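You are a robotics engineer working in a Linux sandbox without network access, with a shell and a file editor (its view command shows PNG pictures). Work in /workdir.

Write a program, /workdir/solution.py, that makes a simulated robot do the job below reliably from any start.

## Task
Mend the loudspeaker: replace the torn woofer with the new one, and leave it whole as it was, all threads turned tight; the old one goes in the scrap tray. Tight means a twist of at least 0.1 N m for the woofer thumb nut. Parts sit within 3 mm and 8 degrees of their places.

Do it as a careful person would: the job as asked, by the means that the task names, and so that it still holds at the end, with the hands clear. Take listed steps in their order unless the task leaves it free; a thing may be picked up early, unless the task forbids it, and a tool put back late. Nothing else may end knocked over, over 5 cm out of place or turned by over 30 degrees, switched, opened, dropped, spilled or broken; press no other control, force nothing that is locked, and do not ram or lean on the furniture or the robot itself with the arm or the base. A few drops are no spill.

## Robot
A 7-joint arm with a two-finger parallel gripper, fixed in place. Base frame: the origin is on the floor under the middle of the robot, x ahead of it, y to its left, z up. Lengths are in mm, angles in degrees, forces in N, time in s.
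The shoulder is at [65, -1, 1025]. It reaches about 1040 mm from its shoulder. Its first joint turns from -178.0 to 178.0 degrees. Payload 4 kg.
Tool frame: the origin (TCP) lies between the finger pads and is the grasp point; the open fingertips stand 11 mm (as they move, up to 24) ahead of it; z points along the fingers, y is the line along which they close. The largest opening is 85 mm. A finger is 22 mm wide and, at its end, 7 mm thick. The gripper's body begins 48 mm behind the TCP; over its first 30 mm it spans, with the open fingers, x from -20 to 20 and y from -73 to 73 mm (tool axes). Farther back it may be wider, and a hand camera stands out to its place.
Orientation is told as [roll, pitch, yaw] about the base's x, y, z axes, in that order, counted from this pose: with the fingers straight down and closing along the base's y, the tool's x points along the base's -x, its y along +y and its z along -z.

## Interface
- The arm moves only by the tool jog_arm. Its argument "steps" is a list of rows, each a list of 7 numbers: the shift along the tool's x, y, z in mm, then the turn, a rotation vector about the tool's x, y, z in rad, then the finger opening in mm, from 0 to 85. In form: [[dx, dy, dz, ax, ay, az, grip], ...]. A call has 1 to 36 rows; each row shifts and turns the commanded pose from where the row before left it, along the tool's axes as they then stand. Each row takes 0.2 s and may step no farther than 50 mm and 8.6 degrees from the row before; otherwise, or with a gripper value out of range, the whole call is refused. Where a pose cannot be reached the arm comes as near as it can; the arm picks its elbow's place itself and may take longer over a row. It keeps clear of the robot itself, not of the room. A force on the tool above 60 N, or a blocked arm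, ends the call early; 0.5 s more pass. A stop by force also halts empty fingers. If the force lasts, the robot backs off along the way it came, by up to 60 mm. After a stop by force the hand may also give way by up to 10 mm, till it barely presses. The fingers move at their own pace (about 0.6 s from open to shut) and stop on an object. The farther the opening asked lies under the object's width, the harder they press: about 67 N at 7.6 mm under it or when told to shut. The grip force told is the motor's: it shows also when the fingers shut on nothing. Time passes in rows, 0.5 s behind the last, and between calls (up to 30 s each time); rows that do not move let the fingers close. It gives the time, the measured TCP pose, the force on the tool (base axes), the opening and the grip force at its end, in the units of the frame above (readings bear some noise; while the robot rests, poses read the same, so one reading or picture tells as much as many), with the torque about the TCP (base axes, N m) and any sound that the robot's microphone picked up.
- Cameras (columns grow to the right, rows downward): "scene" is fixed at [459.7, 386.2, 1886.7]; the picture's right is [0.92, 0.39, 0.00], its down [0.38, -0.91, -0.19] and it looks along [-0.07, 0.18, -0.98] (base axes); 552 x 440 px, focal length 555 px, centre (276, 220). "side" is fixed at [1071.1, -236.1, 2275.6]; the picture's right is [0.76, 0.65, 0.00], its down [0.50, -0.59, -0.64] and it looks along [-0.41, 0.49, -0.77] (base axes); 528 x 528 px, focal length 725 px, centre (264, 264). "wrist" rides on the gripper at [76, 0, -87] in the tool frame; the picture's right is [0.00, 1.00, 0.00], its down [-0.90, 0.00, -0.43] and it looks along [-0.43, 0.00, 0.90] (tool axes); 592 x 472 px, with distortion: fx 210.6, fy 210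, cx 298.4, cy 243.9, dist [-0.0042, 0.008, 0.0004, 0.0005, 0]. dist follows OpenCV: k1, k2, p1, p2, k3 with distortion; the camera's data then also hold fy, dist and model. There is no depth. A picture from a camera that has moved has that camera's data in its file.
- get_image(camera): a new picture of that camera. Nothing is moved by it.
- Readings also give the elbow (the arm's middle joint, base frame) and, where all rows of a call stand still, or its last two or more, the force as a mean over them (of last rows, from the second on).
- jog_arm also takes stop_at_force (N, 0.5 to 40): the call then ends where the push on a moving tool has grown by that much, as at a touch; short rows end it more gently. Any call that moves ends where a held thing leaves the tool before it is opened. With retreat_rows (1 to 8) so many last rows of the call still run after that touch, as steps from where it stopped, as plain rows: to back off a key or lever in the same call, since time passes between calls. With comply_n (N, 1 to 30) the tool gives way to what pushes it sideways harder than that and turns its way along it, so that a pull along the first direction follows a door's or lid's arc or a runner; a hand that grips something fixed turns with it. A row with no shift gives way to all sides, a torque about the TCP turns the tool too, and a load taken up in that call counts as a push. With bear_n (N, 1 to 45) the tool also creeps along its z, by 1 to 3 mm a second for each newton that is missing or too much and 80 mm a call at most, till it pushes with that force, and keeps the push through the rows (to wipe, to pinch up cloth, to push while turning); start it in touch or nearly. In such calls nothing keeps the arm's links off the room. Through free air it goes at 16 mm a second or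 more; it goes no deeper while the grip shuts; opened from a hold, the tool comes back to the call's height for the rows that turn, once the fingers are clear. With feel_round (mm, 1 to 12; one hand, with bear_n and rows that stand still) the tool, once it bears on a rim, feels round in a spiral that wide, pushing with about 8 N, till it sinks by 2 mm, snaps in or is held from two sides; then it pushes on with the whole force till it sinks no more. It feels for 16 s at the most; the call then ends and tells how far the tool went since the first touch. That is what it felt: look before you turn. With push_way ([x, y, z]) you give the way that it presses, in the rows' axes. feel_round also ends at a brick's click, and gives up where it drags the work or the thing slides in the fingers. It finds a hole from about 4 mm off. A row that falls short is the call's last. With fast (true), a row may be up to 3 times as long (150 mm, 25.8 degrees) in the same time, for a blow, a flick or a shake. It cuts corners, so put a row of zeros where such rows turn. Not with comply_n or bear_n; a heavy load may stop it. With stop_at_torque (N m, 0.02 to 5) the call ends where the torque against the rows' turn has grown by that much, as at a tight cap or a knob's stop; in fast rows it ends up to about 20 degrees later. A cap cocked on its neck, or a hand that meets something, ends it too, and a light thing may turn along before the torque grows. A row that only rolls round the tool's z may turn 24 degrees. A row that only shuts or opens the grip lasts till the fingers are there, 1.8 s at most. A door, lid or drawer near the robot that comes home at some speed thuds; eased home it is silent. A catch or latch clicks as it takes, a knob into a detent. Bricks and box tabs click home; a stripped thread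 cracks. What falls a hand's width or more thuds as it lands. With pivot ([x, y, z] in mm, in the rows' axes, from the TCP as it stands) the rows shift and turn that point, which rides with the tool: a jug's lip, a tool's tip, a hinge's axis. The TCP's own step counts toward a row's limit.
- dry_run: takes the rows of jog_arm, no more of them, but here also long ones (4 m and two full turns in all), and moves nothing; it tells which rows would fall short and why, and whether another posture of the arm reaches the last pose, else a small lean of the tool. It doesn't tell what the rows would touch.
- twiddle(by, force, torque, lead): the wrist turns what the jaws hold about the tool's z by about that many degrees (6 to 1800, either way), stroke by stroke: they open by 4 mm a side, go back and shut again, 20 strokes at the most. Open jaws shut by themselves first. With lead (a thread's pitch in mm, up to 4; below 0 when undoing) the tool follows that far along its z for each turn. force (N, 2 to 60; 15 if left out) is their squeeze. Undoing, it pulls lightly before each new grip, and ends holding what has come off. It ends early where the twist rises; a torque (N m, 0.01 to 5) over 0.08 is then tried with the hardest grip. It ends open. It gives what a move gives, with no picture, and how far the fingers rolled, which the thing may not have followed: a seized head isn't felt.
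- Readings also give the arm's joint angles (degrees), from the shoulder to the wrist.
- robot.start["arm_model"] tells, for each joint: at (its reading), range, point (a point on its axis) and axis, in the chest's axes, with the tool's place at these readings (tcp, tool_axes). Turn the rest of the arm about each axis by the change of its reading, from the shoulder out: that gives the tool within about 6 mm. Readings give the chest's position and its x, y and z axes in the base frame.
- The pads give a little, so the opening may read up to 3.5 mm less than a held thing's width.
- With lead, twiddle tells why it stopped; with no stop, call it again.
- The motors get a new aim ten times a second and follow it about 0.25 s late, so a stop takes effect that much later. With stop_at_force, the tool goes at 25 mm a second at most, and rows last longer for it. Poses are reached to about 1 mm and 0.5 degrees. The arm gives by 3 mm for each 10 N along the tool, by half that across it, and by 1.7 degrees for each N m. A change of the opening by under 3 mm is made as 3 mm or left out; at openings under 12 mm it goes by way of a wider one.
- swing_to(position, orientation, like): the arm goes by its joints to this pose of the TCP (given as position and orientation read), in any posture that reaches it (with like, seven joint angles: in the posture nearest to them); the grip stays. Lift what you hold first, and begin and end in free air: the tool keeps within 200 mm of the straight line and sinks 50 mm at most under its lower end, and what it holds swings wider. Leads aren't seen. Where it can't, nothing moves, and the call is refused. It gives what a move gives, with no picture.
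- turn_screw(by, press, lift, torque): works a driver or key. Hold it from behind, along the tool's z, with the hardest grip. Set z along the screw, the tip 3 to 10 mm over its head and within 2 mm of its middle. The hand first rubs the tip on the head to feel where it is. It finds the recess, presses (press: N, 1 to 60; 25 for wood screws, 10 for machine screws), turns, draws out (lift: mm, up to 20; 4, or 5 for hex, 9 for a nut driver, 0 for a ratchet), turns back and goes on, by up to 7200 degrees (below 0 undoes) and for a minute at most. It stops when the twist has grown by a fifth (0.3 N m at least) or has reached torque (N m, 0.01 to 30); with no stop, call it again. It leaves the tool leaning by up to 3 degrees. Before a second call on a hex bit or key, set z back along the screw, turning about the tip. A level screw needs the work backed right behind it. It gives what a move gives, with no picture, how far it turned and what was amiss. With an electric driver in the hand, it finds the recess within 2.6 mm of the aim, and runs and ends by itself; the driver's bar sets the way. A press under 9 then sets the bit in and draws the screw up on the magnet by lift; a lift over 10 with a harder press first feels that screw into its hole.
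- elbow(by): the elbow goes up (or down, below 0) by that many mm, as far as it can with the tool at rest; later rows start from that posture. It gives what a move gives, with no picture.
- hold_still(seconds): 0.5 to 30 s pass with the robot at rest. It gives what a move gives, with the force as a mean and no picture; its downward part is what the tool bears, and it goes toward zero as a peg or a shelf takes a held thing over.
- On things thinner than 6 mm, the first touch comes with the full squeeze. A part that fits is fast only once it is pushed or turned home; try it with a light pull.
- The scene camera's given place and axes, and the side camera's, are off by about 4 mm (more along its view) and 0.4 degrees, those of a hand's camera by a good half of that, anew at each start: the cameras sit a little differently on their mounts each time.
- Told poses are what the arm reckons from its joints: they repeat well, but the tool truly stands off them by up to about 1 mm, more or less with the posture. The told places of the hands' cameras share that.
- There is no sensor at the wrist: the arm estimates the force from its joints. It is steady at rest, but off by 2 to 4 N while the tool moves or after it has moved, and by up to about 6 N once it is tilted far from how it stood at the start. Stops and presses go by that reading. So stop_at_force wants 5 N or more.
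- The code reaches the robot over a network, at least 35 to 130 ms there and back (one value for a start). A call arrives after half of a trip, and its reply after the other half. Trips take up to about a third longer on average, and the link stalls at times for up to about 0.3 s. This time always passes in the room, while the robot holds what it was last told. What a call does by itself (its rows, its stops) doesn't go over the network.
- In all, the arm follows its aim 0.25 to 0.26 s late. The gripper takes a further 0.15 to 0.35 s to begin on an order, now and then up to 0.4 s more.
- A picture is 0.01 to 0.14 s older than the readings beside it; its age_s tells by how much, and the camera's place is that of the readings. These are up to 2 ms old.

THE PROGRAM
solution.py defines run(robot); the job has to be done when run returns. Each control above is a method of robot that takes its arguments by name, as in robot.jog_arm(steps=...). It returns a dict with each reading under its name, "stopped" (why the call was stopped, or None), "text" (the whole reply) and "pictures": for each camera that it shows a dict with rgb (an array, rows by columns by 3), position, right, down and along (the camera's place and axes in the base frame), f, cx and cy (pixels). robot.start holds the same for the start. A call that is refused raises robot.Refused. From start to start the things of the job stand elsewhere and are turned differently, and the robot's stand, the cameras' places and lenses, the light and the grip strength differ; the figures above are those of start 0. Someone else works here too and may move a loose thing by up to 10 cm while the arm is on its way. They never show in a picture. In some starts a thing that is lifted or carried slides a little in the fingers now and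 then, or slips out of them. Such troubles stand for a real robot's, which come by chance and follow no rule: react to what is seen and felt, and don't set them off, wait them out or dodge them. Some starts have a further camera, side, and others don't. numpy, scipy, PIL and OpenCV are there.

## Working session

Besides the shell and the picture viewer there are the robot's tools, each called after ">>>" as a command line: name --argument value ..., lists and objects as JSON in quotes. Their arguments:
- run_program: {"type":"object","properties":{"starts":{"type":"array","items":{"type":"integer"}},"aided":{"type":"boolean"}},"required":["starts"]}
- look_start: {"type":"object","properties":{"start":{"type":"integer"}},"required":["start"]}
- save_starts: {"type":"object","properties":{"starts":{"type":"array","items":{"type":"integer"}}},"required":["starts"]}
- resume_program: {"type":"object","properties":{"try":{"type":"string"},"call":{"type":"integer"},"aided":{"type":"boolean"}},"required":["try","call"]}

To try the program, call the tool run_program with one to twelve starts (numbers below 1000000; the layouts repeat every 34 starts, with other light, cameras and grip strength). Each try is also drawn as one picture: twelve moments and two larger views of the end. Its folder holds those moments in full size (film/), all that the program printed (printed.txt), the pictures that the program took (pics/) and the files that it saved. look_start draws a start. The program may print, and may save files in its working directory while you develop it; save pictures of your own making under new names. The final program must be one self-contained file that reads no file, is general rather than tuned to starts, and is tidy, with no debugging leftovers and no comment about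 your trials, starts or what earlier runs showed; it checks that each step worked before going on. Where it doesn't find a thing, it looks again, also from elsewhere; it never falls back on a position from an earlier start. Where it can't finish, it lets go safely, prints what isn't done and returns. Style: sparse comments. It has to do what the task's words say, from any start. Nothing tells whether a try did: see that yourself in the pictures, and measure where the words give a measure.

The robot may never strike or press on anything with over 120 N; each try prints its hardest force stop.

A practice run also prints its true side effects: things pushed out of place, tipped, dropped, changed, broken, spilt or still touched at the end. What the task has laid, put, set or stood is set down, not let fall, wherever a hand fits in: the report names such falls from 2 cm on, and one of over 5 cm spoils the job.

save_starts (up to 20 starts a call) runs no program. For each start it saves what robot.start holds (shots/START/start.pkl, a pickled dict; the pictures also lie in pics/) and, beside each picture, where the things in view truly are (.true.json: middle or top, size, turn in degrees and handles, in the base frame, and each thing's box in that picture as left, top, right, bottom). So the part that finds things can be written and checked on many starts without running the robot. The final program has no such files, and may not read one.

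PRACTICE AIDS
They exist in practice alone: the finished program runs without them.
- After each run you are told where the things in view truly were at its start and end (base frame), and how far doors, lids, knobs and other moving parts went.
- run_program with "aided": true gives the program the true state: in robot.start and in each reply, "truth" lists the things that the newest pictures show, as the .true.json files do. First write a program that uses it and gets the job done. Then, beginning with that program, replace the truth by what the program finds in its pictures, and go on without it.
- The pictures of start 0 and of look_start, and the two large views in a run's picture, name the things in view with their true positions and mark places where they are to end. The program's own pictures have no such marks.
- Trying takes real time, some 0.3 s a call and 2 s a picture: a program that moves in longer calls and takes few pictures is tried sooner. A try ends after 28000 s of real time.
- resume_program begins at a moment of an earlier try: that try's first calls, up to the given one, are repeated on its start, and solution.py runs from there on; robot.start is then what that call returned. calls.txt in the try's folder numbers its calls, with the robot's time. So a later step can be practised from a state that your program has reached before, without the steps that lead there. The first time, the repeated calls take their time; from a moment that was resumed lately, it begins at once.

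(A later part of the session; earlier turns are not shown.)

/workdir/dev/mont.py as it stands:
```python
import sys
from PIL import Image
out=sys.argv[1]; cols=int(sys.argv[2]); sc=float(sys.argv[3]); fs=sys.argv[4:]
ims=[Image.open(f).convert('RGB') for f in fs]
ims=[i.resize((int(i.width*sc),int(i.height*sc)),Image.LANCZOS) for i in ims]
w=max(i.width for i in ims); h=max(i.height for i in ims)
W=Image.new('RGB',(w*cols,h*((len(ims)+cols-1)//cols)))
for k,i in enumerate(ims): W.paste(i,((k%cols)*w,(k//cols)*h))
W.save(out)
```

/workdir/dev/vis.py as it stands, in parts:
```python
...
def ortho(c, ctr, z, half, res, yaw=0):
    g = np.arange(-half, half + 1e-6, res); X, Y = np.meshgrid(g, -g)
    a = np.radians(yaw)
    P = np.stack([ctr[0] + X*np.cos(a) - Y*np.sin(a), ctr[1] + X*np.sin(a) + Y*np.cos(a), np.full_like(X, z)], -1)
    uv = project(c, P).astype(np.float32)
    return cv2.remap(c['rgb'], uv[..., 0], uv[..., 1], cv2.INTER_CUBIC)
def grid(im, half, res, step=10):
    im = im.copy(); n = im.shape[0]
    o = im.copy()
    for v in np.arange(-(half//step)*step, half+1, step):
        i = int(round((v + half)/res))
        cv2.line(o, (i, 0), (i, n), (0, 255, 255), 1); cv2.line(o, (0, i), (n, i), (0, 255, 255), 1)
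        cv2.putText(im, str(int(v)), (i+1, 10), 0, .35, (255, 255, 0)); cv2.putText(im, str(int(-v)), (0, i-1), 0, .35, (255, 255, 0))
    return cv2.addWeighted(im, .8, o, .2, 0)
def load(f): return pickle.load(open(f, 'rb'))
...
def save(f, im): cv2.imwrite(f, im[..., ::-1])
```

>>> run_program --starts '[0]' --aided true

```text
start 0: the program ran to its end; ended at 43 s after 49 calls; force stops 0; side effects: spk guard is still touched; picture: runs/004_start0/film.png
truly, at the start (base frame, mm): new woofer middle [-6.0, 606.0, 790.0], turned 73.0 degrees; woofer thumb nut middle [173.0, 533.0, 872.0], turned 0.0 degrees; woofer thumb nut middle [173.0, 637.0, 872.0], turned 0.0 degrees; woofer thumb nut middle [277.0, 533.0, 872.0], turned 0.0 degrees; woofer thumb nut middle [277.0, 637.0, 872.0], turned 0.0 degrees; speaker guard middle [225.0, 585.0, 878.0], turned 0.0 degrees; torn woofer middle [225.0, 585.0, 840.0], turned 0.0 degrees; scrap tray top [530.0, 600.0, 763.0], turned 0.0 degrees; loudspeaker middle [265.0, 585.0, 816.0], turned 0.0 degrees; repair board middle [240.0, 565.0, 754.0], turned 0.0 degrees
truly, at the end (base frame, mm): new woofer middle [-6.0, 606.0, 790.0], turned 73.0 degrees; woofer thumb nut middle [173.0, 533.0, 872.0], turned 0.0 degrees; woofer thumb nut middle [173.0, 637.0, 872.0], turned 0.0 degrees; woofer thumb nut middle [277.0, 533.0, 872.0], turned 0.0 degrees; woofer thumb nut middle [277.0, 637.0, 872.0], turned 0.0 degrees; speaker guard middle [225.0, 585.0, 932.0], turned 0.0 degrees; torn woofer middle [225.0, 585.0, 840.0], turned 0.0 degrees; scrap tray top [530.0, 600.0, 763.0], turned 0.0 degrees; loudspeaker middle [265.0, 585.0, 816.0], turned 0.0 degrees; repair board middle [240.0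, 565.0, 754.0], turned 0.0 degrees; pencil middle [25.0, 790.0, 753.0], turned 0.0 degrees; scrap tray middle [530.0, 600.0, 771.0], turned 0.0 degrees; pencil middle [1.0, 790.0, 753.0], turned 0.0 degrees; pencil middle [-23.0, 790.0, 753.0], turned 0.0 degrees; pencil middle [-47.0, 790.0, 753.0], turned 0.0 degrees; heavy stapler lever middle [165.0, 987.0, 954.0], turned to -0.0 degrees (shut 0.0, open 32.0)
truly, parts that move: heavy stapler lever turns from 0 (shut) to 32 (open) degrees: -0 at the start, -0 to -0 on the way, -0 at the end

joints allow a turn about the tool's z of: [210.0, -190.0]
chest position: [-0.0, -0.1, 1024.8]
chest axes: [[1.0, 0.0, 0.0], [0.0, 1.0, 0.0], [0.0, 0.0, 1.0]]
raw t 31.0 p [224.4, 585.4, 903.7] [0.0, 0.2, -89.9] F [0.8, 1.9, -2.6] T [-0.46, 0.03, 0.05] gap 7.6 66.9 stop None
raw t 31.8 p [224.4, 585.4, 903.7] [0.0, 0.1, -89.9] F [0.4, 0.1, -8.5] T [0.71, -0.07, 0.1] gap 7.6 66.5 stop None
raw t 32.7 p [224.4, 585.3, 909.8] [0.0, 0.2, -89.9] F [0.3, -0.3, -1.8] T [-0.07, 0.01, 0.11] gap 7.6 67.2 stop None
time_s: 32.7
position: [224.4, 585.3, 909.8]
orientation: [0.0, 0.2, -89.9]
force: [0.3, -0.3, -1.8]
ft_torque: [-0.07, 0.01, 0.11]
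finger_gap: 7.6
finger_force: 67.2
joint angles: [68.1, 47.7, -13.6, 60.2, 10.5, 73.0, 9.7]
elbow: [181.0, 286.2, 1309.1]
joints allow a turn about the tool's z of: [210.0, -190.0]
chest position: [-0.0, -0.1, 1024.8]
chest axes: [[1.0, 0.0, 0.0], [0.0, 1.0, 0.0], [0.0, 0.0, 1.0]]
heard: pop
raw t 33.5 p [224.0, 585.7, 911.7] [0.0, 0.2, -89.9] F [0.9, -0.6, -1.6] T [-0.01, 0.07, 0.18] gap 7.6 66.3 stop None
raw t 34.3 p [224.3, 585.4, 914.4] [0.0, 0.2, -89.9] F [1.3, -0.7, -1.5] T [0.07, 0.17, 0.04] gap 7.6 66.9 stop None
raw t 35.1 p [224.2, 585.7, 916.3] [0.0, 0.2, -89.9] F [1.4, -0.4, -1.8] T [0.01, 0.1, 0.04] gap 7.6 66.7 stop None
raw t 35.9 p [224.3, 585.5, 918.1] [0.0, 0.2, -89.9] F [0.9, -0.4, -1.8] T [0.07, 0.0, 0.01] gap 7.6 66.8 stop None
raw t 36.7 p [224.3, 585.6, 919.9] [0.0, 0.2, -89.9] F [1.0, -0.3, -1.9] T [0.0, -0.02, 0.01] gap 7.6 66.6 stop None
raw t 37.5 p [224.3, 585.6, 921.8] [0.0, 0.2, -89.9] F [0.9, -0.4, -1.7] T [-0.05, -0.07, 0.05] gap 7.6 66.5 stop None
raw t 38.3 p [224.5, 585.2, 924.1] [0.0, 0.2, -89.9] F [0.8, -0.7, -1.5] T [-0.07, 0.09, 0.17] gap 7.6 66.9 stop None
raw t 39.1 p [224.6, 585.4, 926.2] [0.0, 0.2, -89.9] F [0.5, -0.6, -1.7] T [-0.01, -0.07, 0.18] gap 7.6 66.0 stop None
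raw t 39.8 p [224.5, 585.1, 928.0] [0.0, 0.2, -89.9] F [0.1, -0.6, -1.8] T [0.05, -0.12, 0.17] gap 7.6 66.7 stop None
raw t 40.7 p [224.6, 584.9, 957.7] [0.0, 0.1, -89.8] F [0.1, -0.3, -0.7] T [0.09, -0.1, -0.07] gap 7.6 66.8 stop None
time_s: 42.5
position: [224.8, 585.1, 958.0]
orientation: [0.0, 0.2, -89.9]
force: [0.1, -0.4, 0.2]
mean force: [0.13, -0.4, 0.15]
ft_torque: [0.12, -0.11, -0.09]
finger_gap: 7.6
finger_force: 66.7
joint angles: [68.3, 45.9, -13.9, 54.7, 10.0, 80.2, 10.4]
elbow: [175.9, 278.0, 1319.0]
chest position: [-0.0, -0.1, 1024.8]
chest axes: [[1.0, 0.0, 0.0], [0.0, 1.0, 0.0], [0.0, 0.0, 1.0]]
```

```bash
cd /workdir; cd runs/004_start0; head -42 printed.txt; python3 ../../dev/mont.py /workdir/m1.png 3 1 a.png left.png b.png c.png e.png g.png
```

```text
a t 3.0 p [224.8, 585.0, 1101.0] [-0.1, -0.2, -90.1] F [0.5, -0.3, 0.4] T [0.19, 0.07, 0.08] gap 85.3 0.0 stop None
    [76.1, 47.7, 9.7, 23.2, -7.7, 109.5, 17.8]
left t 6.2 p [-174.6, 534.6, 1098.6] [0.2, 0.0, -90.1] F [0.4, 0.4, -0.3] T [-0.09, -0.05, 0.16] gap 85.3 0.0 stop None
    [109.1, 41.9, -14.4, 36.3, 9.9, 102.6, -27.9]
b t 8.9 p [224.7, 587.1, 998.9] [-0.2, 0.1, -89.8] F [-0.6, 0.0, 0.3] T [-0.01, -0.06, 0.18] gap 24.4 0.1 stop None
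    [68.9, 45.5, -13.8, 47.9, 9.6, 87.5, 11.1]
raw t 9.8 p [224.5, 586.8, 999.4] [0.0, 0.1, -89.9] F [-0.3, -0.3, 0.3] T [0.08, 0.07, 0.1] gap 24.4 0.1 stop None
raw t 11.4 p [224.5, 586.8, 999.3] [0.0, 0.1, -89.9] F [-0.3, -0.4, 0.2] T [0.09, 0.06, 0.11] gap 24.4 0.0 stop None
raw t 12.2 p [224.5, 586.8, 999.3] [0.0, 0.2, -89.9] F [-0.3, -0.4, 0.3] T [0.09, 0.07, 0.11] gap 24.4 0.0 stop None
raw t 12.9 p [224.5, 586.8, 999.3] [0.0, 0.1, -89.9] F [-0.3, -0.4, 0.3] T [0.09, 0.07, 0.11] gap 24.4 0.1 stop None
raw t 13.7 p [224.0, 587.6, 999.9] [0.0, 0.2, -89.9] F [-0.1, -0.3, 0.2] T [0.09, 0.08, 0.12] gap 24.4 0.0 stop None
raw t 14.5 p [224.0, 587.5, 999.7] [0.0, 0.1, -89.9] F [-0.1, -0.2, 0.2] T [0.08, 0.09, 0.13] gap 24.4 0.1 stop None
raw t 15.3 p [224.1, 587.5, 999.8] [0.0, 0.2, -89.9] F [-0.1, -0.2, 0.2] T [0.08, 0.07, 0.12] gap 24.4 0.1 stop None
raw t 16.1 p [225.2, 588.1, 999.6] [0.0, 0.2, -89.9] F [-0.3, -0.2, 0.3] T [0.08, -0.04, 0.12] gap 24.4 0.0 stop None
raw t 16.9 p [225.1, 588.0, 999.5] [0.0, 0.1, -89.9] F [-0.4, -0.2, 0.3] T [0.07, -0.04, 0.11] gap 24.4 0.1 stop None
raw t 17.7 p [225.1, 588.0, 999.6] [0.0, 0.2, -89.9] F [-0.3, -0.2, 0.4] T [0.07, -0.04, 0.11] gap 24.4 0.0 stop None
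raw t 18.5 p [225.1, 588.0, 999.5] [0.0, 0.2, -89.9] F [-0.4, -0.1, 0.3] T [0.06, -0.04, 0.12] gap 24.4 0.0 stop None
raw t 19.3 p [225.1, 588.0, 999.5] [0.0, 0.2, -89.9] F [-0.3, -0.2, 0.4] T [0.07, -0.04, 0.12] gap 24.4 0.0 stop None
raw t 20.1 p [225.1, 588.0, 999.5] [0.0, 0.2, -89.9] F [-0.3, -0.2, 0.3] T [0.08, -0.04, 0.11] gap 24.4 0.1 stop None
raw t 20.9 p [225.0, 588.0, 999.5] [0.0, 0.2, -89.9] F [-0.4, -0.2, 0.3] T [0.08, -0.04, 0.11] gap 24.4 0.0 stop None
raw t 21.7 p [225.1, 588.0, 999.5] [0.0, 0.2, -89.9] F [-0.3, -0.2, 0.3] T [0.07, -0.04, 0.11] gap 24.4 0.0 stop None
raw t 22.6 p [224.6, 617.3, 999.3] [0.0, 0.1, -89.9] F [0.1, -0.5, -0.5] T [0.18, 0.04, 0.17] gap 24.4 0.1 stop None
raw t 23.5 p [224.7, 587.9, 999.2] [0.0, 0.2, -89.9] F [-0.4, -0.2, -0.6] T [0.14, -0.07, 0.14] gap 24.4 0.1 stop None
raw t 24.3 p [254.4, 587.9, 999.6] [-0.1, 0.1, -89.8] F [-0.5, -0.5, -0.1] T [0.08, -0.12, 0.13] gap 24.4 0.2 stop None
raw t 25.1 p [224.3, 587.3, 999.2] [0.1, 0.2, -89.9] F [-0.4, 0.1, 0.9] T [0.25, -0.13, 0.0] gap 24.4 0.1 stop None
None t 26.1 p [225.0, 585.6, 940.7] [0.0, 0.2, -89.9] F [-0.7, 0.5, 2.0] T [-0.07, -0.08, -0.03] gap 24.4 0.1 stop None
    [68.3, 46.6, -13.7, 56.6, 10.1, 77.7, 10.1]
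c t 26.9 p [225.4, 584.8, 929.5] [-0.3, -0.4, -89.9] F [0.3, 0.2, 1.2] T [0.11, -0.24, 0.08] gap 24.4 0.0 stop None
    [68.2, 47.4, -13.7, 57.1, 10.1, 77.0, 10.2]
d t 28.6 p [224.1, 585.1, 903.2] [0.0, 0.1, -89.9] F [0.4, 0.0, 0.6] T [0.02, -0.02, 0.14] gap 24.4 0.1 stop None
    [68.1, 48.0, -13.6, 60.7, 10.5, 72.2, 9.6]
grip t 30.1 p [224.4, 585.4, 903.7] [0.0, 0.2, -89.9] F [0.2, -0.4, 0.7] T [0.65, -0.11, 0.13] gap 8.0 66.9 stop None
time_s: 30.1
position: [224.4, 585.4, 903.7]
orientation: [0.0, 0.2, -89.9]
force: [0.2, -0.4, 0.7]
mean force: [0.55, 0.07, 0.78]
ft_torque: [0.65, -0.11, 0.13]
finger_gap: 8.0
finger_force: 66.9
joint angles: [68.1, 48.0, -13.6, 60.7, 10.5, 72.2, 9.6]
elbow: [180.9, 286.9, 1306.9]
```

View /workdir/m1.png

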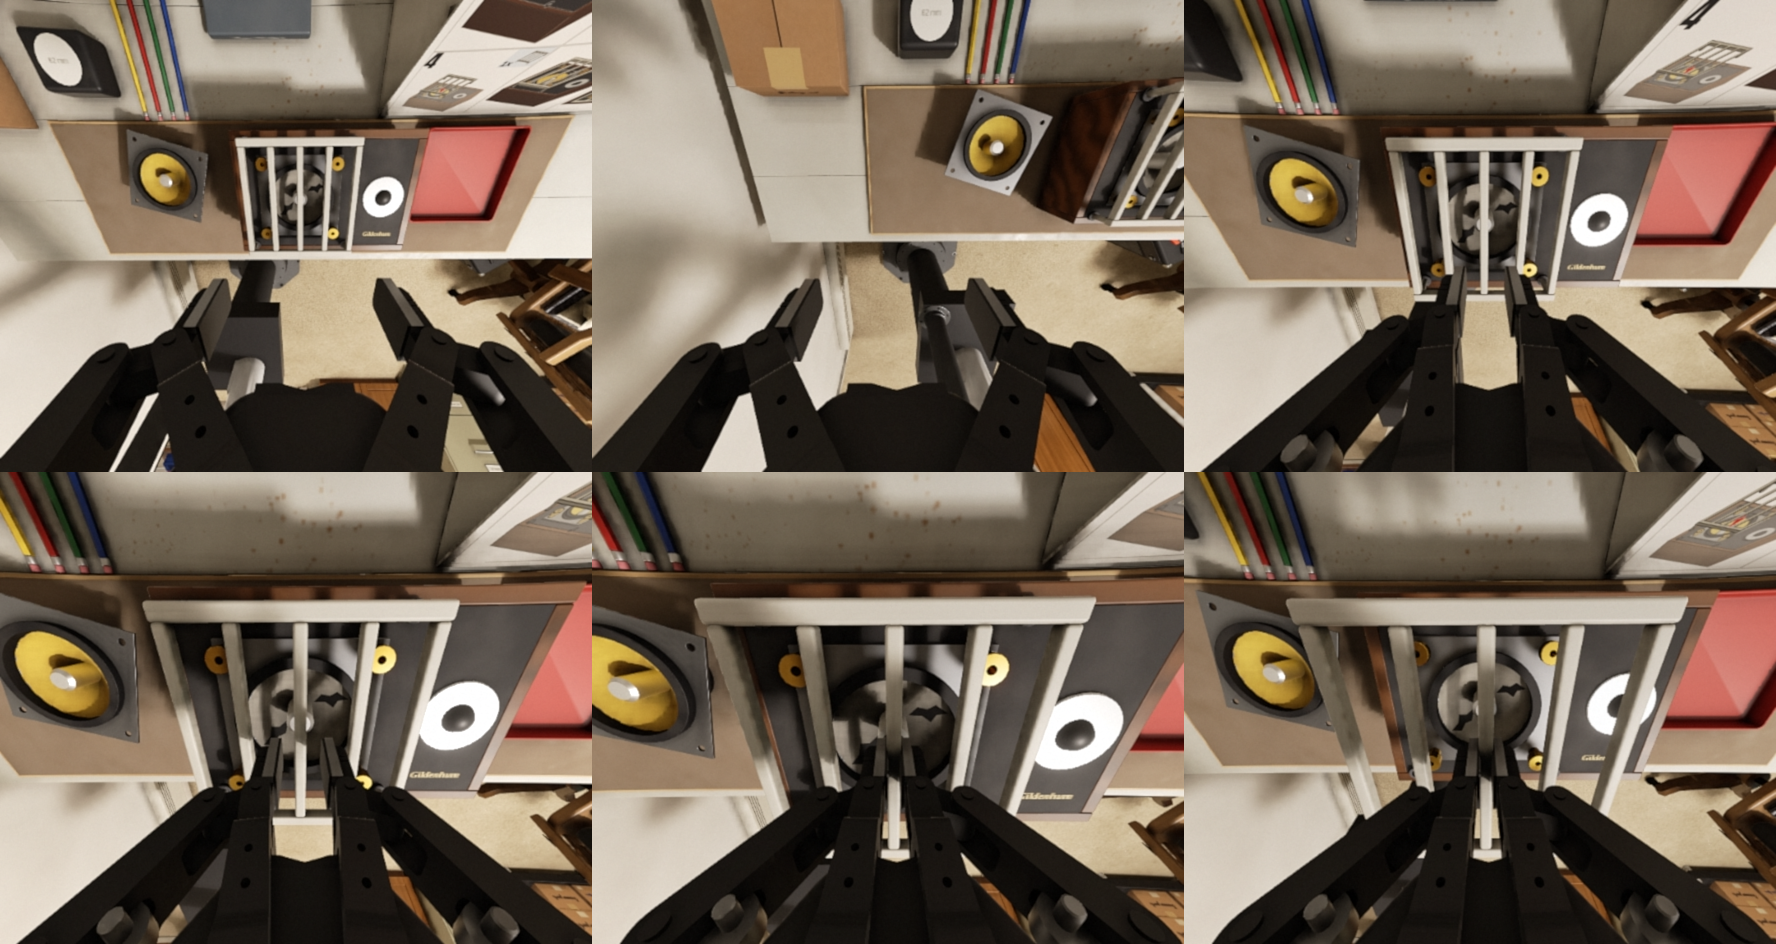

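```bash
cd /workdir; python3 - <<'E'
import sys; sys.path.insert(0,'dev')
from vis import *
c=load('runs/004_start0/left.pkl'); a=load('runs/004_start0/a.pkl')
A=grid(ortho(c,(225-400,585),752,400,1),400,1,50); B=grid(ortho(a,(225+100,585),752,400,1),400,1,50)
save('m1.png',np.hstack([A,B]))
E
python3 dev/mont.py m2.png 4 0.85 shots/{2,5,11,19,21,27,28,31}/pics/000_side.png
```

```text
(no output)
```

View /workdir/m1.png

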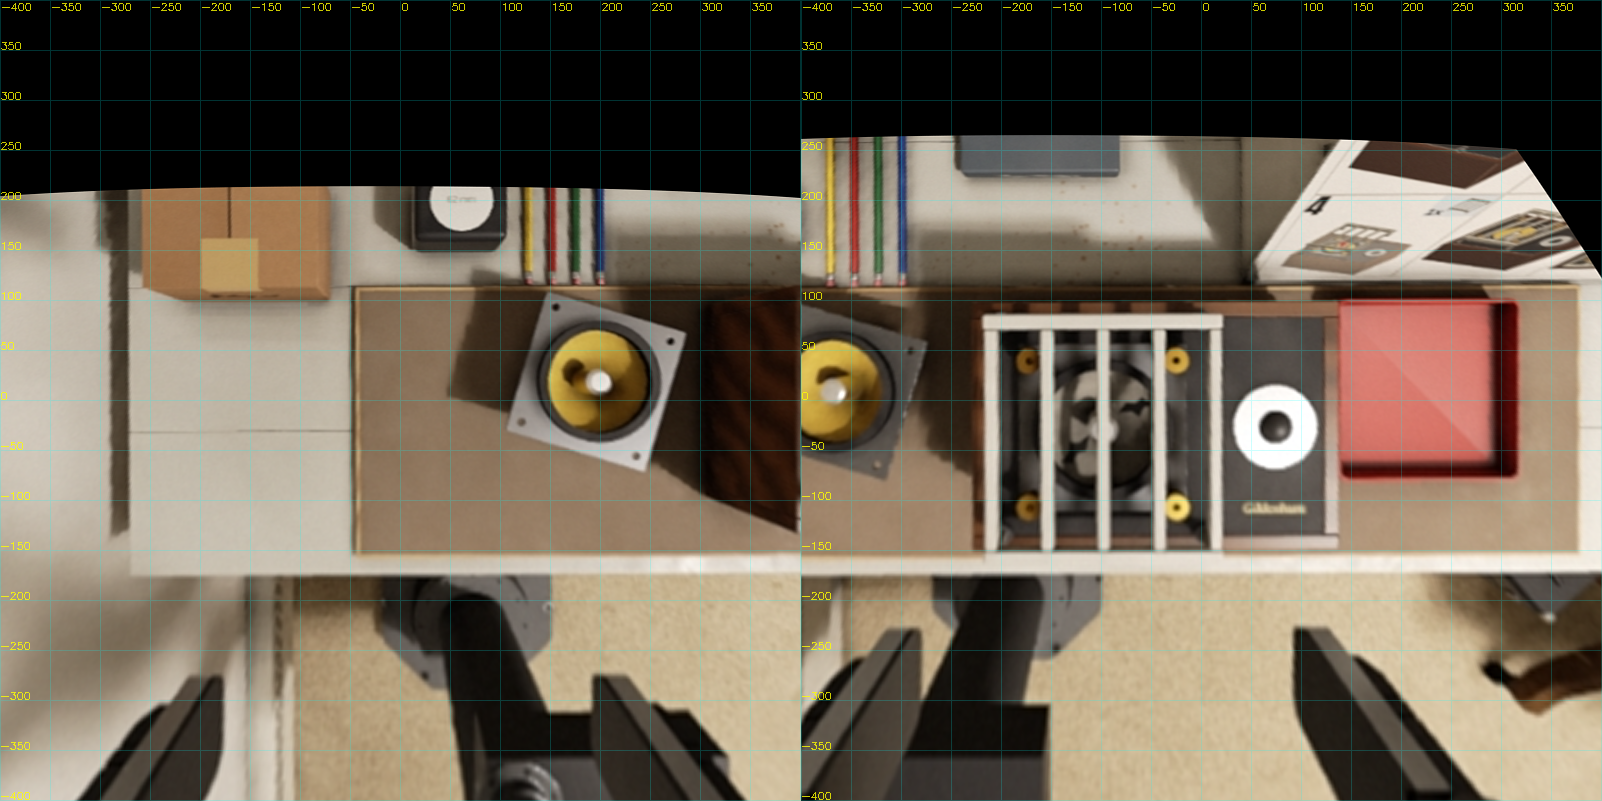

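View /workdir/m2.png

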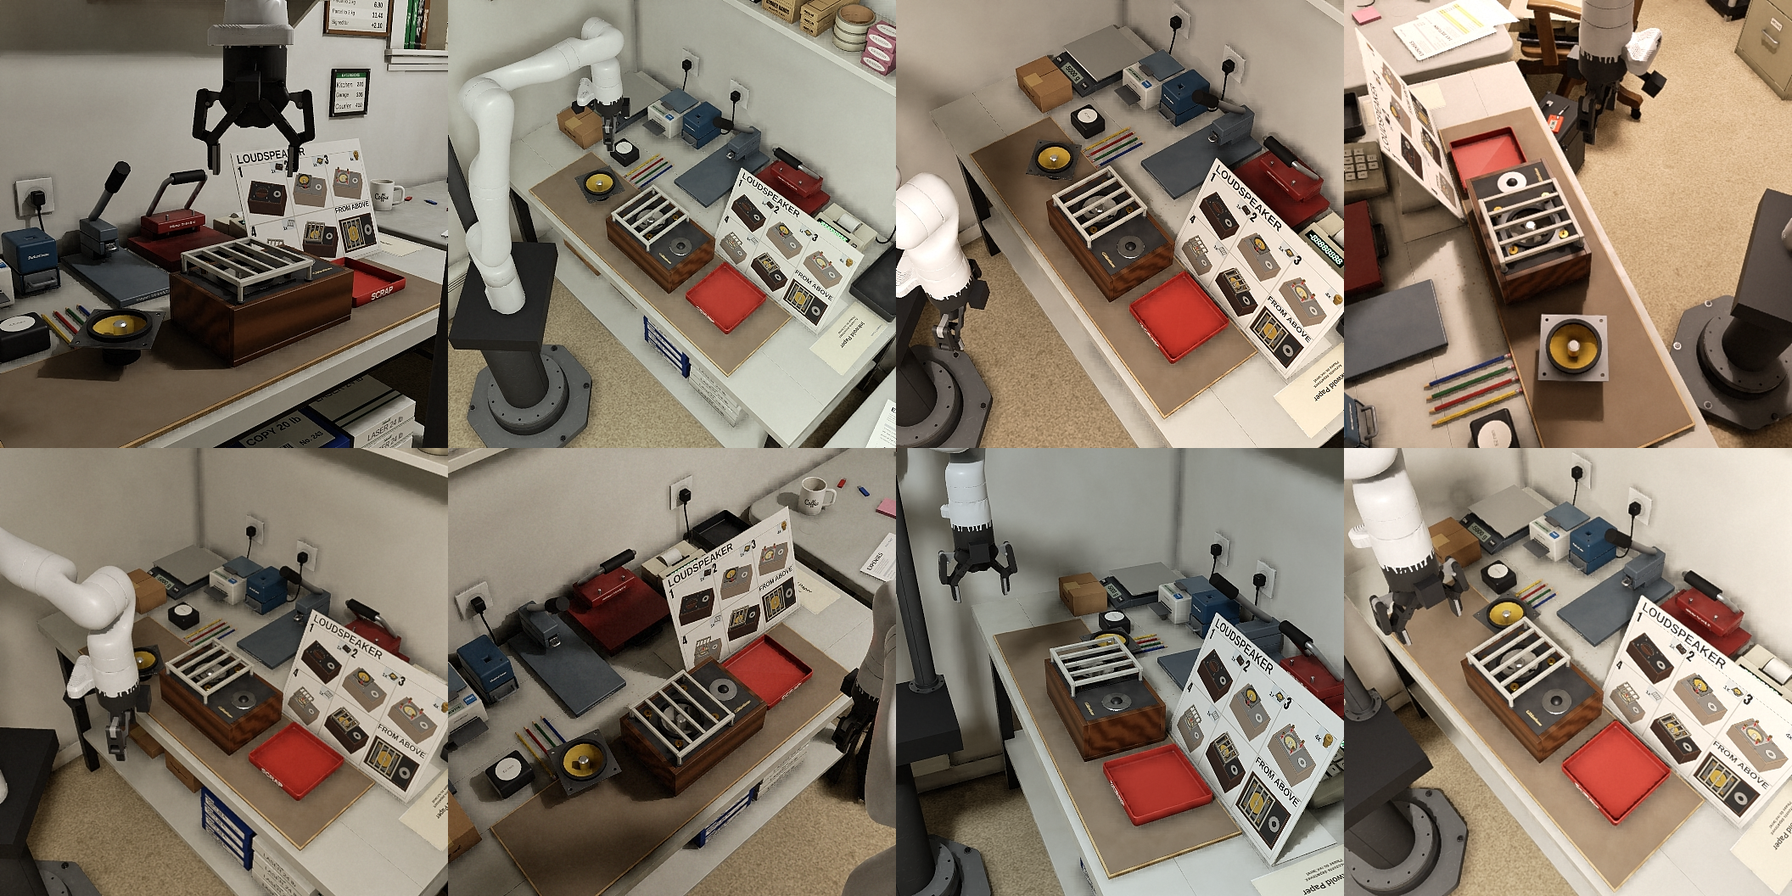

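```bash
cd /workdir; cat > dev/base.py <<'E'
import numpy as np, cv2, pickle, time
from scipy.spatial.transform import Rotation as Rot
np.set_printoptions(suppress=True, precision=2, linewidth=160)
R0 = np.diag([-1.0, 1.0, -1.0])
STD = ('time_s','position','orientation','force','ft_torque','finger_gap','finger_force','joint angles','elbow','chest','joints allow','mean force')
def rot_of(rpy):
    return Rot.from_euler('xyz', rpy, degrees=True).as_matrix() @ R0
def Ry(yaw, pitch=0): return Rot.from_euler('z', yaw, degrees=True).as_matrix() @ Rot.from_euler('y', pitch, degrees=True).as_matrix() @ R0

class Arm:
    def __init__(s, robot, grip=85.0):
        s.r = robot; s.take(robot.start); s.sync(); s.grip = grip; s.n = 0
    def sync(s): s.cp, s.cR = s.p.copy(), s.R.copy()
    def take(s, rep, tag=''):
        s.last = rep; s.p = np.array(rep['position'], float); s.R = rot_of(rep['orientation'])
        s.show(tag)
        return rep
    def show(s, tag=''):
        l = s.last
        extra = [x for x in l['text'].split('\n') if not x.startswith(STD)]
        print(tag, 't', l['time_s'], 'p', l['position'], l['orientation'], 'F', l['force'], 'T', l['ft_torque'], 'gap', l['finger_gap'], l['finger_force'], 'j7', l['joint angles'][6], extra or '')
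    def rows(s, p0, Ra, p, R, grip, step=45.0):
        d = np.asarray(p, float) - p0
        w = Rot.from_matrix(Ra.T @ R).as_rotvec()
        n = int(max(1, np.ceil(np.linalg.norm(d) / step), np.ceil(np.degrees(np.linalg.norm(w)) / 8.0)))
        out = []
        for i in range(n):
            Ri = Ra @ Rot.from_rotvec(w * i / n).as_matrix()
            out.append([*map(float, Ri.T @ d / n), *map(float, w / n), float(grip)])
        return out
    def go(s, p, R=None, grip=None, step=45.0, tag='go', **kw):
        R = s.cR if R is None else R
        if grip is not None: s.grip = grip
        rows = s.rows(s.cp, s.cR, p, R, s.grip, step)
        s.cp, s.cR = np.array(p, float), R
        for i in range(0, len(rows), 36):
            s.take(s.r.jog_arm(steps=rows[i:i + 36], **kw), tag)
            if s.last['stopped'] or 'bear_n' in kw:
                s.sync(); break
        return s.last
    def settle(s, tol=0.4, n=4):
        for i in range(n):
            e = s.cp - s.p
            if np.linalg.norm(e[:2]) < tol and abs(e[2]) < 2 * tol: break
            s.take(s.r.jog_arm(steps=s.rows(s.p, s.R, s.cp, s.cR, s.grip)), ' settle')
    def fingers(s, g):
        s.grip = g
        return s.take(s.r.jog_arm(steps=[[0, 0, 0, 0, 0, 0, float(g)]]), 'fingers')
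    def call(s, name, **kw):
        s.take(getattr(s.r, name)(**kw), name); s.sync(); return s.last
    def pic(s, name, cam='wrist'):
        rep = s.r.get_image(camera=cam)
        p = dict(rep['pictures'][cam]); p['tcp'] = s.p.copy(); p['R'] = s.R.copy(); p['truth'] = rep.get('truth')
        pickle.dump(p, open(name + '.pkl', 'wb'))
        cv2.imwrite(name + '.png', p['rgb'][..., ::-1])
        s.truth = p['truth']
        return p
    def tr(s, key):
        print('   truth', [(t['centre'], t['yaw'], t['tilt']) for t in (s.truth or []) if key in t['name'] and 'centre' in t])
E
cat dev/base.py > solution.py; cat >> solution.py <<'E'

def run(robot):
    a = Arm(robot, 0)
    c = np.array([225, 585, 0.0])
    def at(x, y, z, yaw=-90, pitch=0, name=None, **kw):
        rep = a.go(c + [x, y, z], Ry(yaw, pitch), **kw)
        if name: a.pic(name)
    at(-540, -45, 958)
    at(-540, -45, 810)
    at(-540, -45, 785, stop_at_force=6)
    a.fingers(24)
    at(-540, -45, 900, name='a'); a.tr('guard')
    at(-540, -45, 960, grip=85)
    at(0, 0, 960, name='b')
    at(0, -50, 930, name='c')
    at(52, 52, 930, grip=28, name='d')
    at(52, 52, 897, stop_at_force=8); a.settle()
    a.pic('e')
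    for i in range(6):
        r = a.call('twiddle', by=-360, lead=-1.0)
        a.pic('f%d' % i); a.tr('nut')
        if r['finger_gap'] < 20: break
    print(r['text'])
E
```

```text
(no output)
```

>>> resume_program --try "004_start0" --call 49 --aided true

```text
start 0: the program ran to its end; ended at 315 s after 27 calls; force stops 0; side effects: none; picture: runs/005_start0/film.png
truly, at the start (base frame, mm): new woofer middle [-6.0, 606.0, 790.0], turned 73.0 degrees; woofer thumb nut middle [173.0, 533.0, 872.0], turned 0.0 degrees; woofer thumb nut middle [173.0, 637.0, 872.0], turned 0.0 degrees; woofer thumb nut middle [277.0, 533.0, 872.0], turned 0.0 degrees; woofer thumb nut middle [277.0, 637.0, 872.0], turned 0.0 degrees; speaker guard middle [225.0, 585.0, 878.0], turned 0.0 degrees; torn woofer middle [225.0, 585.0, 840.0], turned 0.0 degrees; scrap tray top [530.0, 600.0, 763.0], turned 0.0 degrees; loudspeaker middle [265.0, 585.0, 816.0], turned 0.0 degrees; repair board middle [240.0, 565.0, 754.0], turned 0.0 degrees
truly, at the end (base frame, mm): new woofer middle [-6.0, 606.0, 790.0], turned 73.0 degrees; woofer thumb nut middle [173.0, 637.0, 872.0], turned 1.0 degrees; woofer thumb nut middle [277.0, 533.0, 872.0], turned 1.0 degrees; woofer thumb nut middle [277.0, 637.0, 877.0], turned 19.0 degrees; speaker guard middle [-294.0, 543.0, 774.0], turned 0.0 degrees; torn woofer middle [225.0, 585.0, 840.0], turned 0.0 degrees; scrap tray top [530.0, 600.0, 763.0], turned 0.0 degrees; loudspeaker middle [265.0, 585.0, 816.0], turned 0.0 degrees; repair board middle [240.0, 565.0, 754.0], turned 0.0 degrees; scrap tray middle [530.0, 600.0, 771.0], turned 0.0 degrees; pencil middle [25.0, 790.0, 753.0], turned 0.0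 degrees; speaker leaflet middle [575.0, 778.0, 893.0], turned 0.0 degrees; pencil middle [1.0, 790.0, 753.0], turned 0.0 degrees; pencil middle [-23.0, 790.0, 753.0], turned 0.0 degrees; heavy stapler lever middle [165.0, 987.0, 954.0], turned to -0.0 degrees (shut 0.0, open 32.0); pencil middle [-47.0, 790.0, 753.0], turned 0.0 degrees
truly, parts that move: heavy stapler lever turns from 0 (shut) to 32 (open) degrees: -0 at the start, -0 to -0 on the way, -0 at the end; postal scale tare key slides from 0 (shut) to 3 (open) mm: -0 at the start, -0 to -0 on the way, -0 at the end; postal scale power key slides from 0 (shut) to 3 (open) mm: -0 at the start, -0 to -0 on the way, -0 at the end
86.0] [-0.2, 0.2, -89.7] F [0.4, -1.0, 0.3] T [0.23, 0.09, 0.09] gap 27.5 0.2 j7 -2.6 ["stopped in row 1: the force on the tool changed by as much as was asked; the commanded pose now lies on the row's line, as far along as the tool got"]
twiddle t 112.4 p [276.8, 637.2, 888.0] [-0.8, -0.3, -90.6] F [0.3, 0.6, 0.6] T [-0.13, 0.06, -0.01] gap 26.0 0.1 j7 5.5 ['fingers rolled: -360.0', 'strokes: 5']
   truth [([173.0, 533.0, 872.0], 0.0, 0), ([173.0, 637.0, 872.0], 0.0, 0), ([277.0, 533.0, 872.0], 0.0, 0), ([277.0, 637.0, 873.0], 0.0, 0)]
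twiddle t 152.5 p [276.7, 637.1, 888.9] [-1.0, -0.3, -90.8] F [0.9, 0.1, 0.8] T [-0.08, 0.11, -0.16] gap 26.0 0.1 j7 10.5 ['fingers rolled: -360.0', 'strokes: 4']
   truth [([173.0, 533.0, 872.0], 0.0, 0), ([173.0, 637.0, 872.0], 0.0, 0), ([277.0, 533.0, 872.0], 0.0, 0), ([277.0, 637.0, 874.0], 1.0, 0)]
twiddle t 193.2 p [276.6, 637.7, 889.4] [-1.3, -0.2, -90.9] F [-0.2, -0.1, -0.1] T [0.03, -0.13, 0.04] gap 26.0 0.1 j7 13.1 ['fingers rolled: -360.0', 'strokes: 4']
   truth [([173.0, 533.0, 872.0], 0.0, 0), ([173.0, 637.0, 872.0], 0.0, 0), ([277.0, 533.0, 872.0], 0.0, 0), ([277.0, 637.0, 874.0], 2.0, 0)]
twiddle t 233.3 p [276.6, 637.1, 890.3] [-1.7, -0.2, -90.3] F [-0.1, -0.6, -0.1] T [0.06, 0.01, -0.07] gap 26.0 0.0 j7 15.1 ['fingers rolled: -360.0', 'strokes: 4']
   truth [([173.0, 533.0, 872.0], 1.0, 0), ([173.0, 637.0, 872.0], 1.0, 0), ([277.0, 533.0, 872.0], 1.0, 0), ([277.0, 637.0, 875.0], 6.0, 0)]
twiddle t 273.8 p [276.7, 637.4, 891.0] [-1.4, -0.6, -90.0] F [-0.7, 0.1, 0.2] T [0.08, -0.11, 0.04] gap 26.9 0.0 j7 15.8 ['fingers rolled: -360.0', 'strokes: 4']
   truth [([173.0, 533.0, 872.0], 1.0, 0), ([173.0, 637.0, 872.0], 1.0, 0), ([277.0, 533.0, 872.0], 1.0, 0), ([277.0, 637.0, 876.0], 16.0, 0)]
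twiddle t 314.8 p [276.8, 637.5, 891.2] [-1.6, -0.8, -89.8] F [-0.5, 0.2, -0.6] T [0.04, -0.28, 0.11] gap 25.6 0.1 j7 16.4 ['fingers rolled: -360.0', 'strokes: 4']
   truth [([173.0, 533.0, 872.0], 1.0, 0), ([173.0, 637.0, 872.0], 1.0, 0), ([277.0, 533.0, 872.0], 1.0, 0), ([277.0, 637.0, 877.0], 19.0, 0)]
time_s: 314.8
position: [276.8, 637.5, 891.2]
orientation: [-1.6, -0.8, -89.8]
force: [-0.5, 0.2, -0.6]
mean force: [-0.57, 0.19, -0.66]
ft_torque: [0.04, -0.28, 0.11]
finger_gap: 25.6
finger_force: 0.1
joint angles: [67.7, 61.3, -11.0, 34.3, 8.4, 86.0, 16.4]
elbow: [205.1, 339.0, 1228.0]
chest position: [-0.0, -0.1, 1024.8]
chest axes: [[1.0, 0.0, 0.0], [0.0, 1.0, 0.0], [0.0, 0.0, 1.0]]
fingers rolled: -360.0
strokes: 4
```

```bash
cd /workdir; cd runs/005_start0; head -16 printed.txt; python3 ../../dev/mont.py /workdir/m1.png 3 1 a.png b.png c.png d.png e.png f5.png
```

```text
 t 42.5 p [224.9, 585.1, 957.7] [0.0, 0.2, -89.9] F [0.1, -0.4, 0.2] T [0.12, -0.11, -0.09] gap 7.6 67.0 j7 10.4 
go t 47.4 p [-294.4, 543.3, 956.3] [0.0, 0.1, -89.9] F [0.5, -1.0, -0.4] T [0.13, 0.01, 0.14] gap 7.6 66.7 j7 -49.8 ["out of reach, approached as far as the arm can: row 13 (row 13: the arm would meet the robot's body; short by 21.0 mm and 0.0 degrees)"]
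go t 48.8 p [-294.1, 543.7, 809.3] [0.0, -0.1, -90.4] F [0.4, -0.4, -0.7] T [0.03, 0.1, 0.16] gap 7.6 66.6 j7 -56.1 
go t 50.1 p [-293.9, 543.7, 802.2] [0.3, -0.1, -90.5] F [0.8, 0.7, -0.1] T [0.18, -0.1, 0.11] gap 8.0 66.3 j7 -56.4 ["stopped in row 1: the force on the tool changed by as much as was asked; the commanded pose now lies on the row's line, as far along as the tool got"]
fingers t 51.3 p [-294.3, 543.4, 802.1] [0.4, 0.0, -90.5] F [0.2, 0.3, 0.1] T [0.01, 0.06, 0.06] gap 23.5 0.0 j7 -56.4 
go t 53.0 p [-314.5, 538.9, 899.8] [-0.2, 0.0, -89.5] F [0.6, -0.6, 0.9] T [0.09, -0.08, 0.05] gap 23.5 0.1 j7 -54.6 
   truth [([-293.0, 543.0, 774.0], 0.0, 3)]
go t 55.5 p [-314.8, 539.3, 940.3] [-0.5, 0.1, -89.7] F [0.6, -0.3, 0.2] T [0.07, 0.17, -0.04] gap 85.3 0.3 j7 -56.7 ["out of reach, approached as far as the arm can: row 2 (row 2: the arm would meet the robot's body; short by 20.0 mm and 0.0 degrees)"]
go t 59.4 p [223.7, 587.8, 937.4] [-0.4, 0.1, -89.7] F [0.3, -0.4, -0.3] T [0.16, -0.24, -0.11] gap 85.3 0.0 j7 -16.8 
go t 60.7 p [223.7, 537.6, 907.8] [-0.2, 0.1, -89.7] F [0.0, 0.3, -0.4] T [0.0, -0.04, 0.02] gap 85.3 0.1 j7 -24.8 
go t 62.8 p [275.5, 640.3, 907.8] [-0.1, 0.0, -89.7] F [-0.5, -0.7, 0.1] T [0.0, -0.09, 0.08] gap 27.5 0.1 j7 -0.9 
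go t 65.0 p [275.6, 639.8, 886.0] [-0.2, 0.2, -89.7] F [0.4, -1.0, 0.3] T [0.23, 0.09, 0.09] gap 27.5 0.2 j7 -2.6 ["stopped in row 1: the force on the tool changed by as much as was asked; the commanded pose now lies on the row's line, as far along as the tool got"]
twiddle t 112.4 p [276.8, 637.2, 888.0] [-0.8, -0.3, -90.6] F [0.3, 0.6, 0.6] T [-0.13, 0.06, -0.01] gap 26.0 0.1 j7 5.5 ['fingers rolled: -360.0', 'strokes: 5']
   truth [([173.0, 533.0, 872.0], 0.0, 0), ([173.0, 637.0, 872.0], 0.0, 0), ([277.0, 533.0, 872.0], 0.0, 0), ([277.0, 637.0, 873.0], 0.0, 0)]
twiddle t 152.5 p [276.7, 637.1, 888.9] [-1.0, -0.3, -90.8] F [0.9, 0.1, 0.8] T [-0.08, 0.11, -0.16] gap 26.0 0.1 j7 10.5 ['fingers rolled: -360.0', 'strokes: 4']
   truth [([173.0, 533.0, 872.0], 0.0, 0), ([173.0, 637.0, 872.0], 0.0, 0), ([277.0, 533.0, 872.0], 0.0, 0), ([277.0, 637.0, 874.0], 1.0, 0)]
```

View /workdir/m1.png

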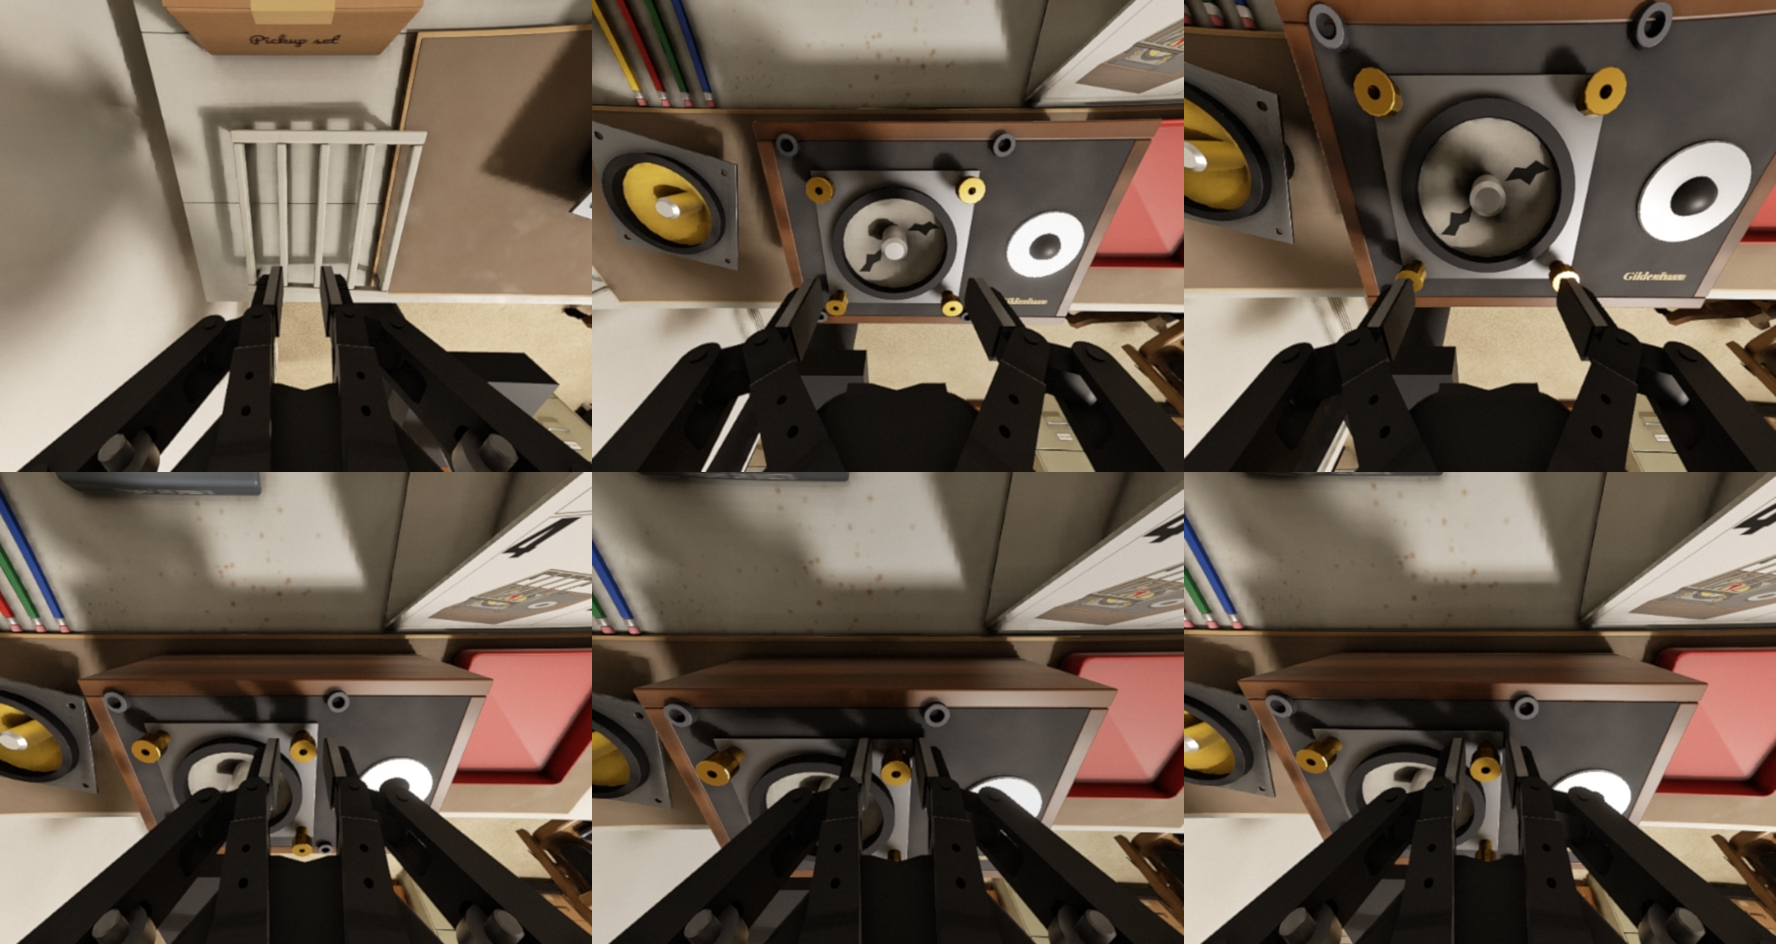

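```bash
cd /workdir; ls -l --time-style=full-iso runs/005_start0/*.png runs/005_start0/solution.py runs/005_start0/calls.txt runs/004_start0/*.pkl solution.py | awk '{print $7,$9}'; python3 dev/mont.py m1.png 3 1 runs/005_start0/film/0[2-4]*.png; python3 -c "
from PIL import Image; print(Image.open('runs/005_start0/film.png').size)"
```

```text
23:37:26.546652348 runs/004_start0/a.pkl
23:37:32.538290571 runs/004_start0/b.pkl
23:37:47.607620043 runs/004_start0/c.pkl
23:37:49.970308192 runs/004_start0/d.pkl
23:37:53.206838789 runs/004_start0/e.pkl
23:38:09.120403951 runs/004_start0/f.pkl
23:38:10.971507690 runs/004_start0/g.pkl
23:37:29.774770266 runs/004_start0/left.pkl
23:38:11.594311413 runs/004_start0/side.pkl
23:40:43.887028600 runs/005_start0/a.png
23:40:49.183028794 runs/005_start0/b.png
23:40:50.679028848 runs/005_start0/c.png
00:00:00.000000000 runs/005_start0/calls.txt
23:40:52.907028930 runs/005_start0/d.png
23:40:58.259029125 runs/005_start0/e.png
23:42:38.191032778 runs/005_start0/f0.png
23:44:04.519035933 runs/005_start0/f1.png
23:45:37.063039315 runs/005_start0/f2.png
23:46:58.143042279 runs/005_start0/f3.png
23:48:21.935045341 runs/005_start0/f4.png
23:49:41.455048248 runs/005_start0/f5.png
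00:00:00.000000000 runs/005_start0/film.png
23:39:46.680207586 runs/005_start0/solution.py
23:39:29.934630884 solution.py
(1280, 1000)
```

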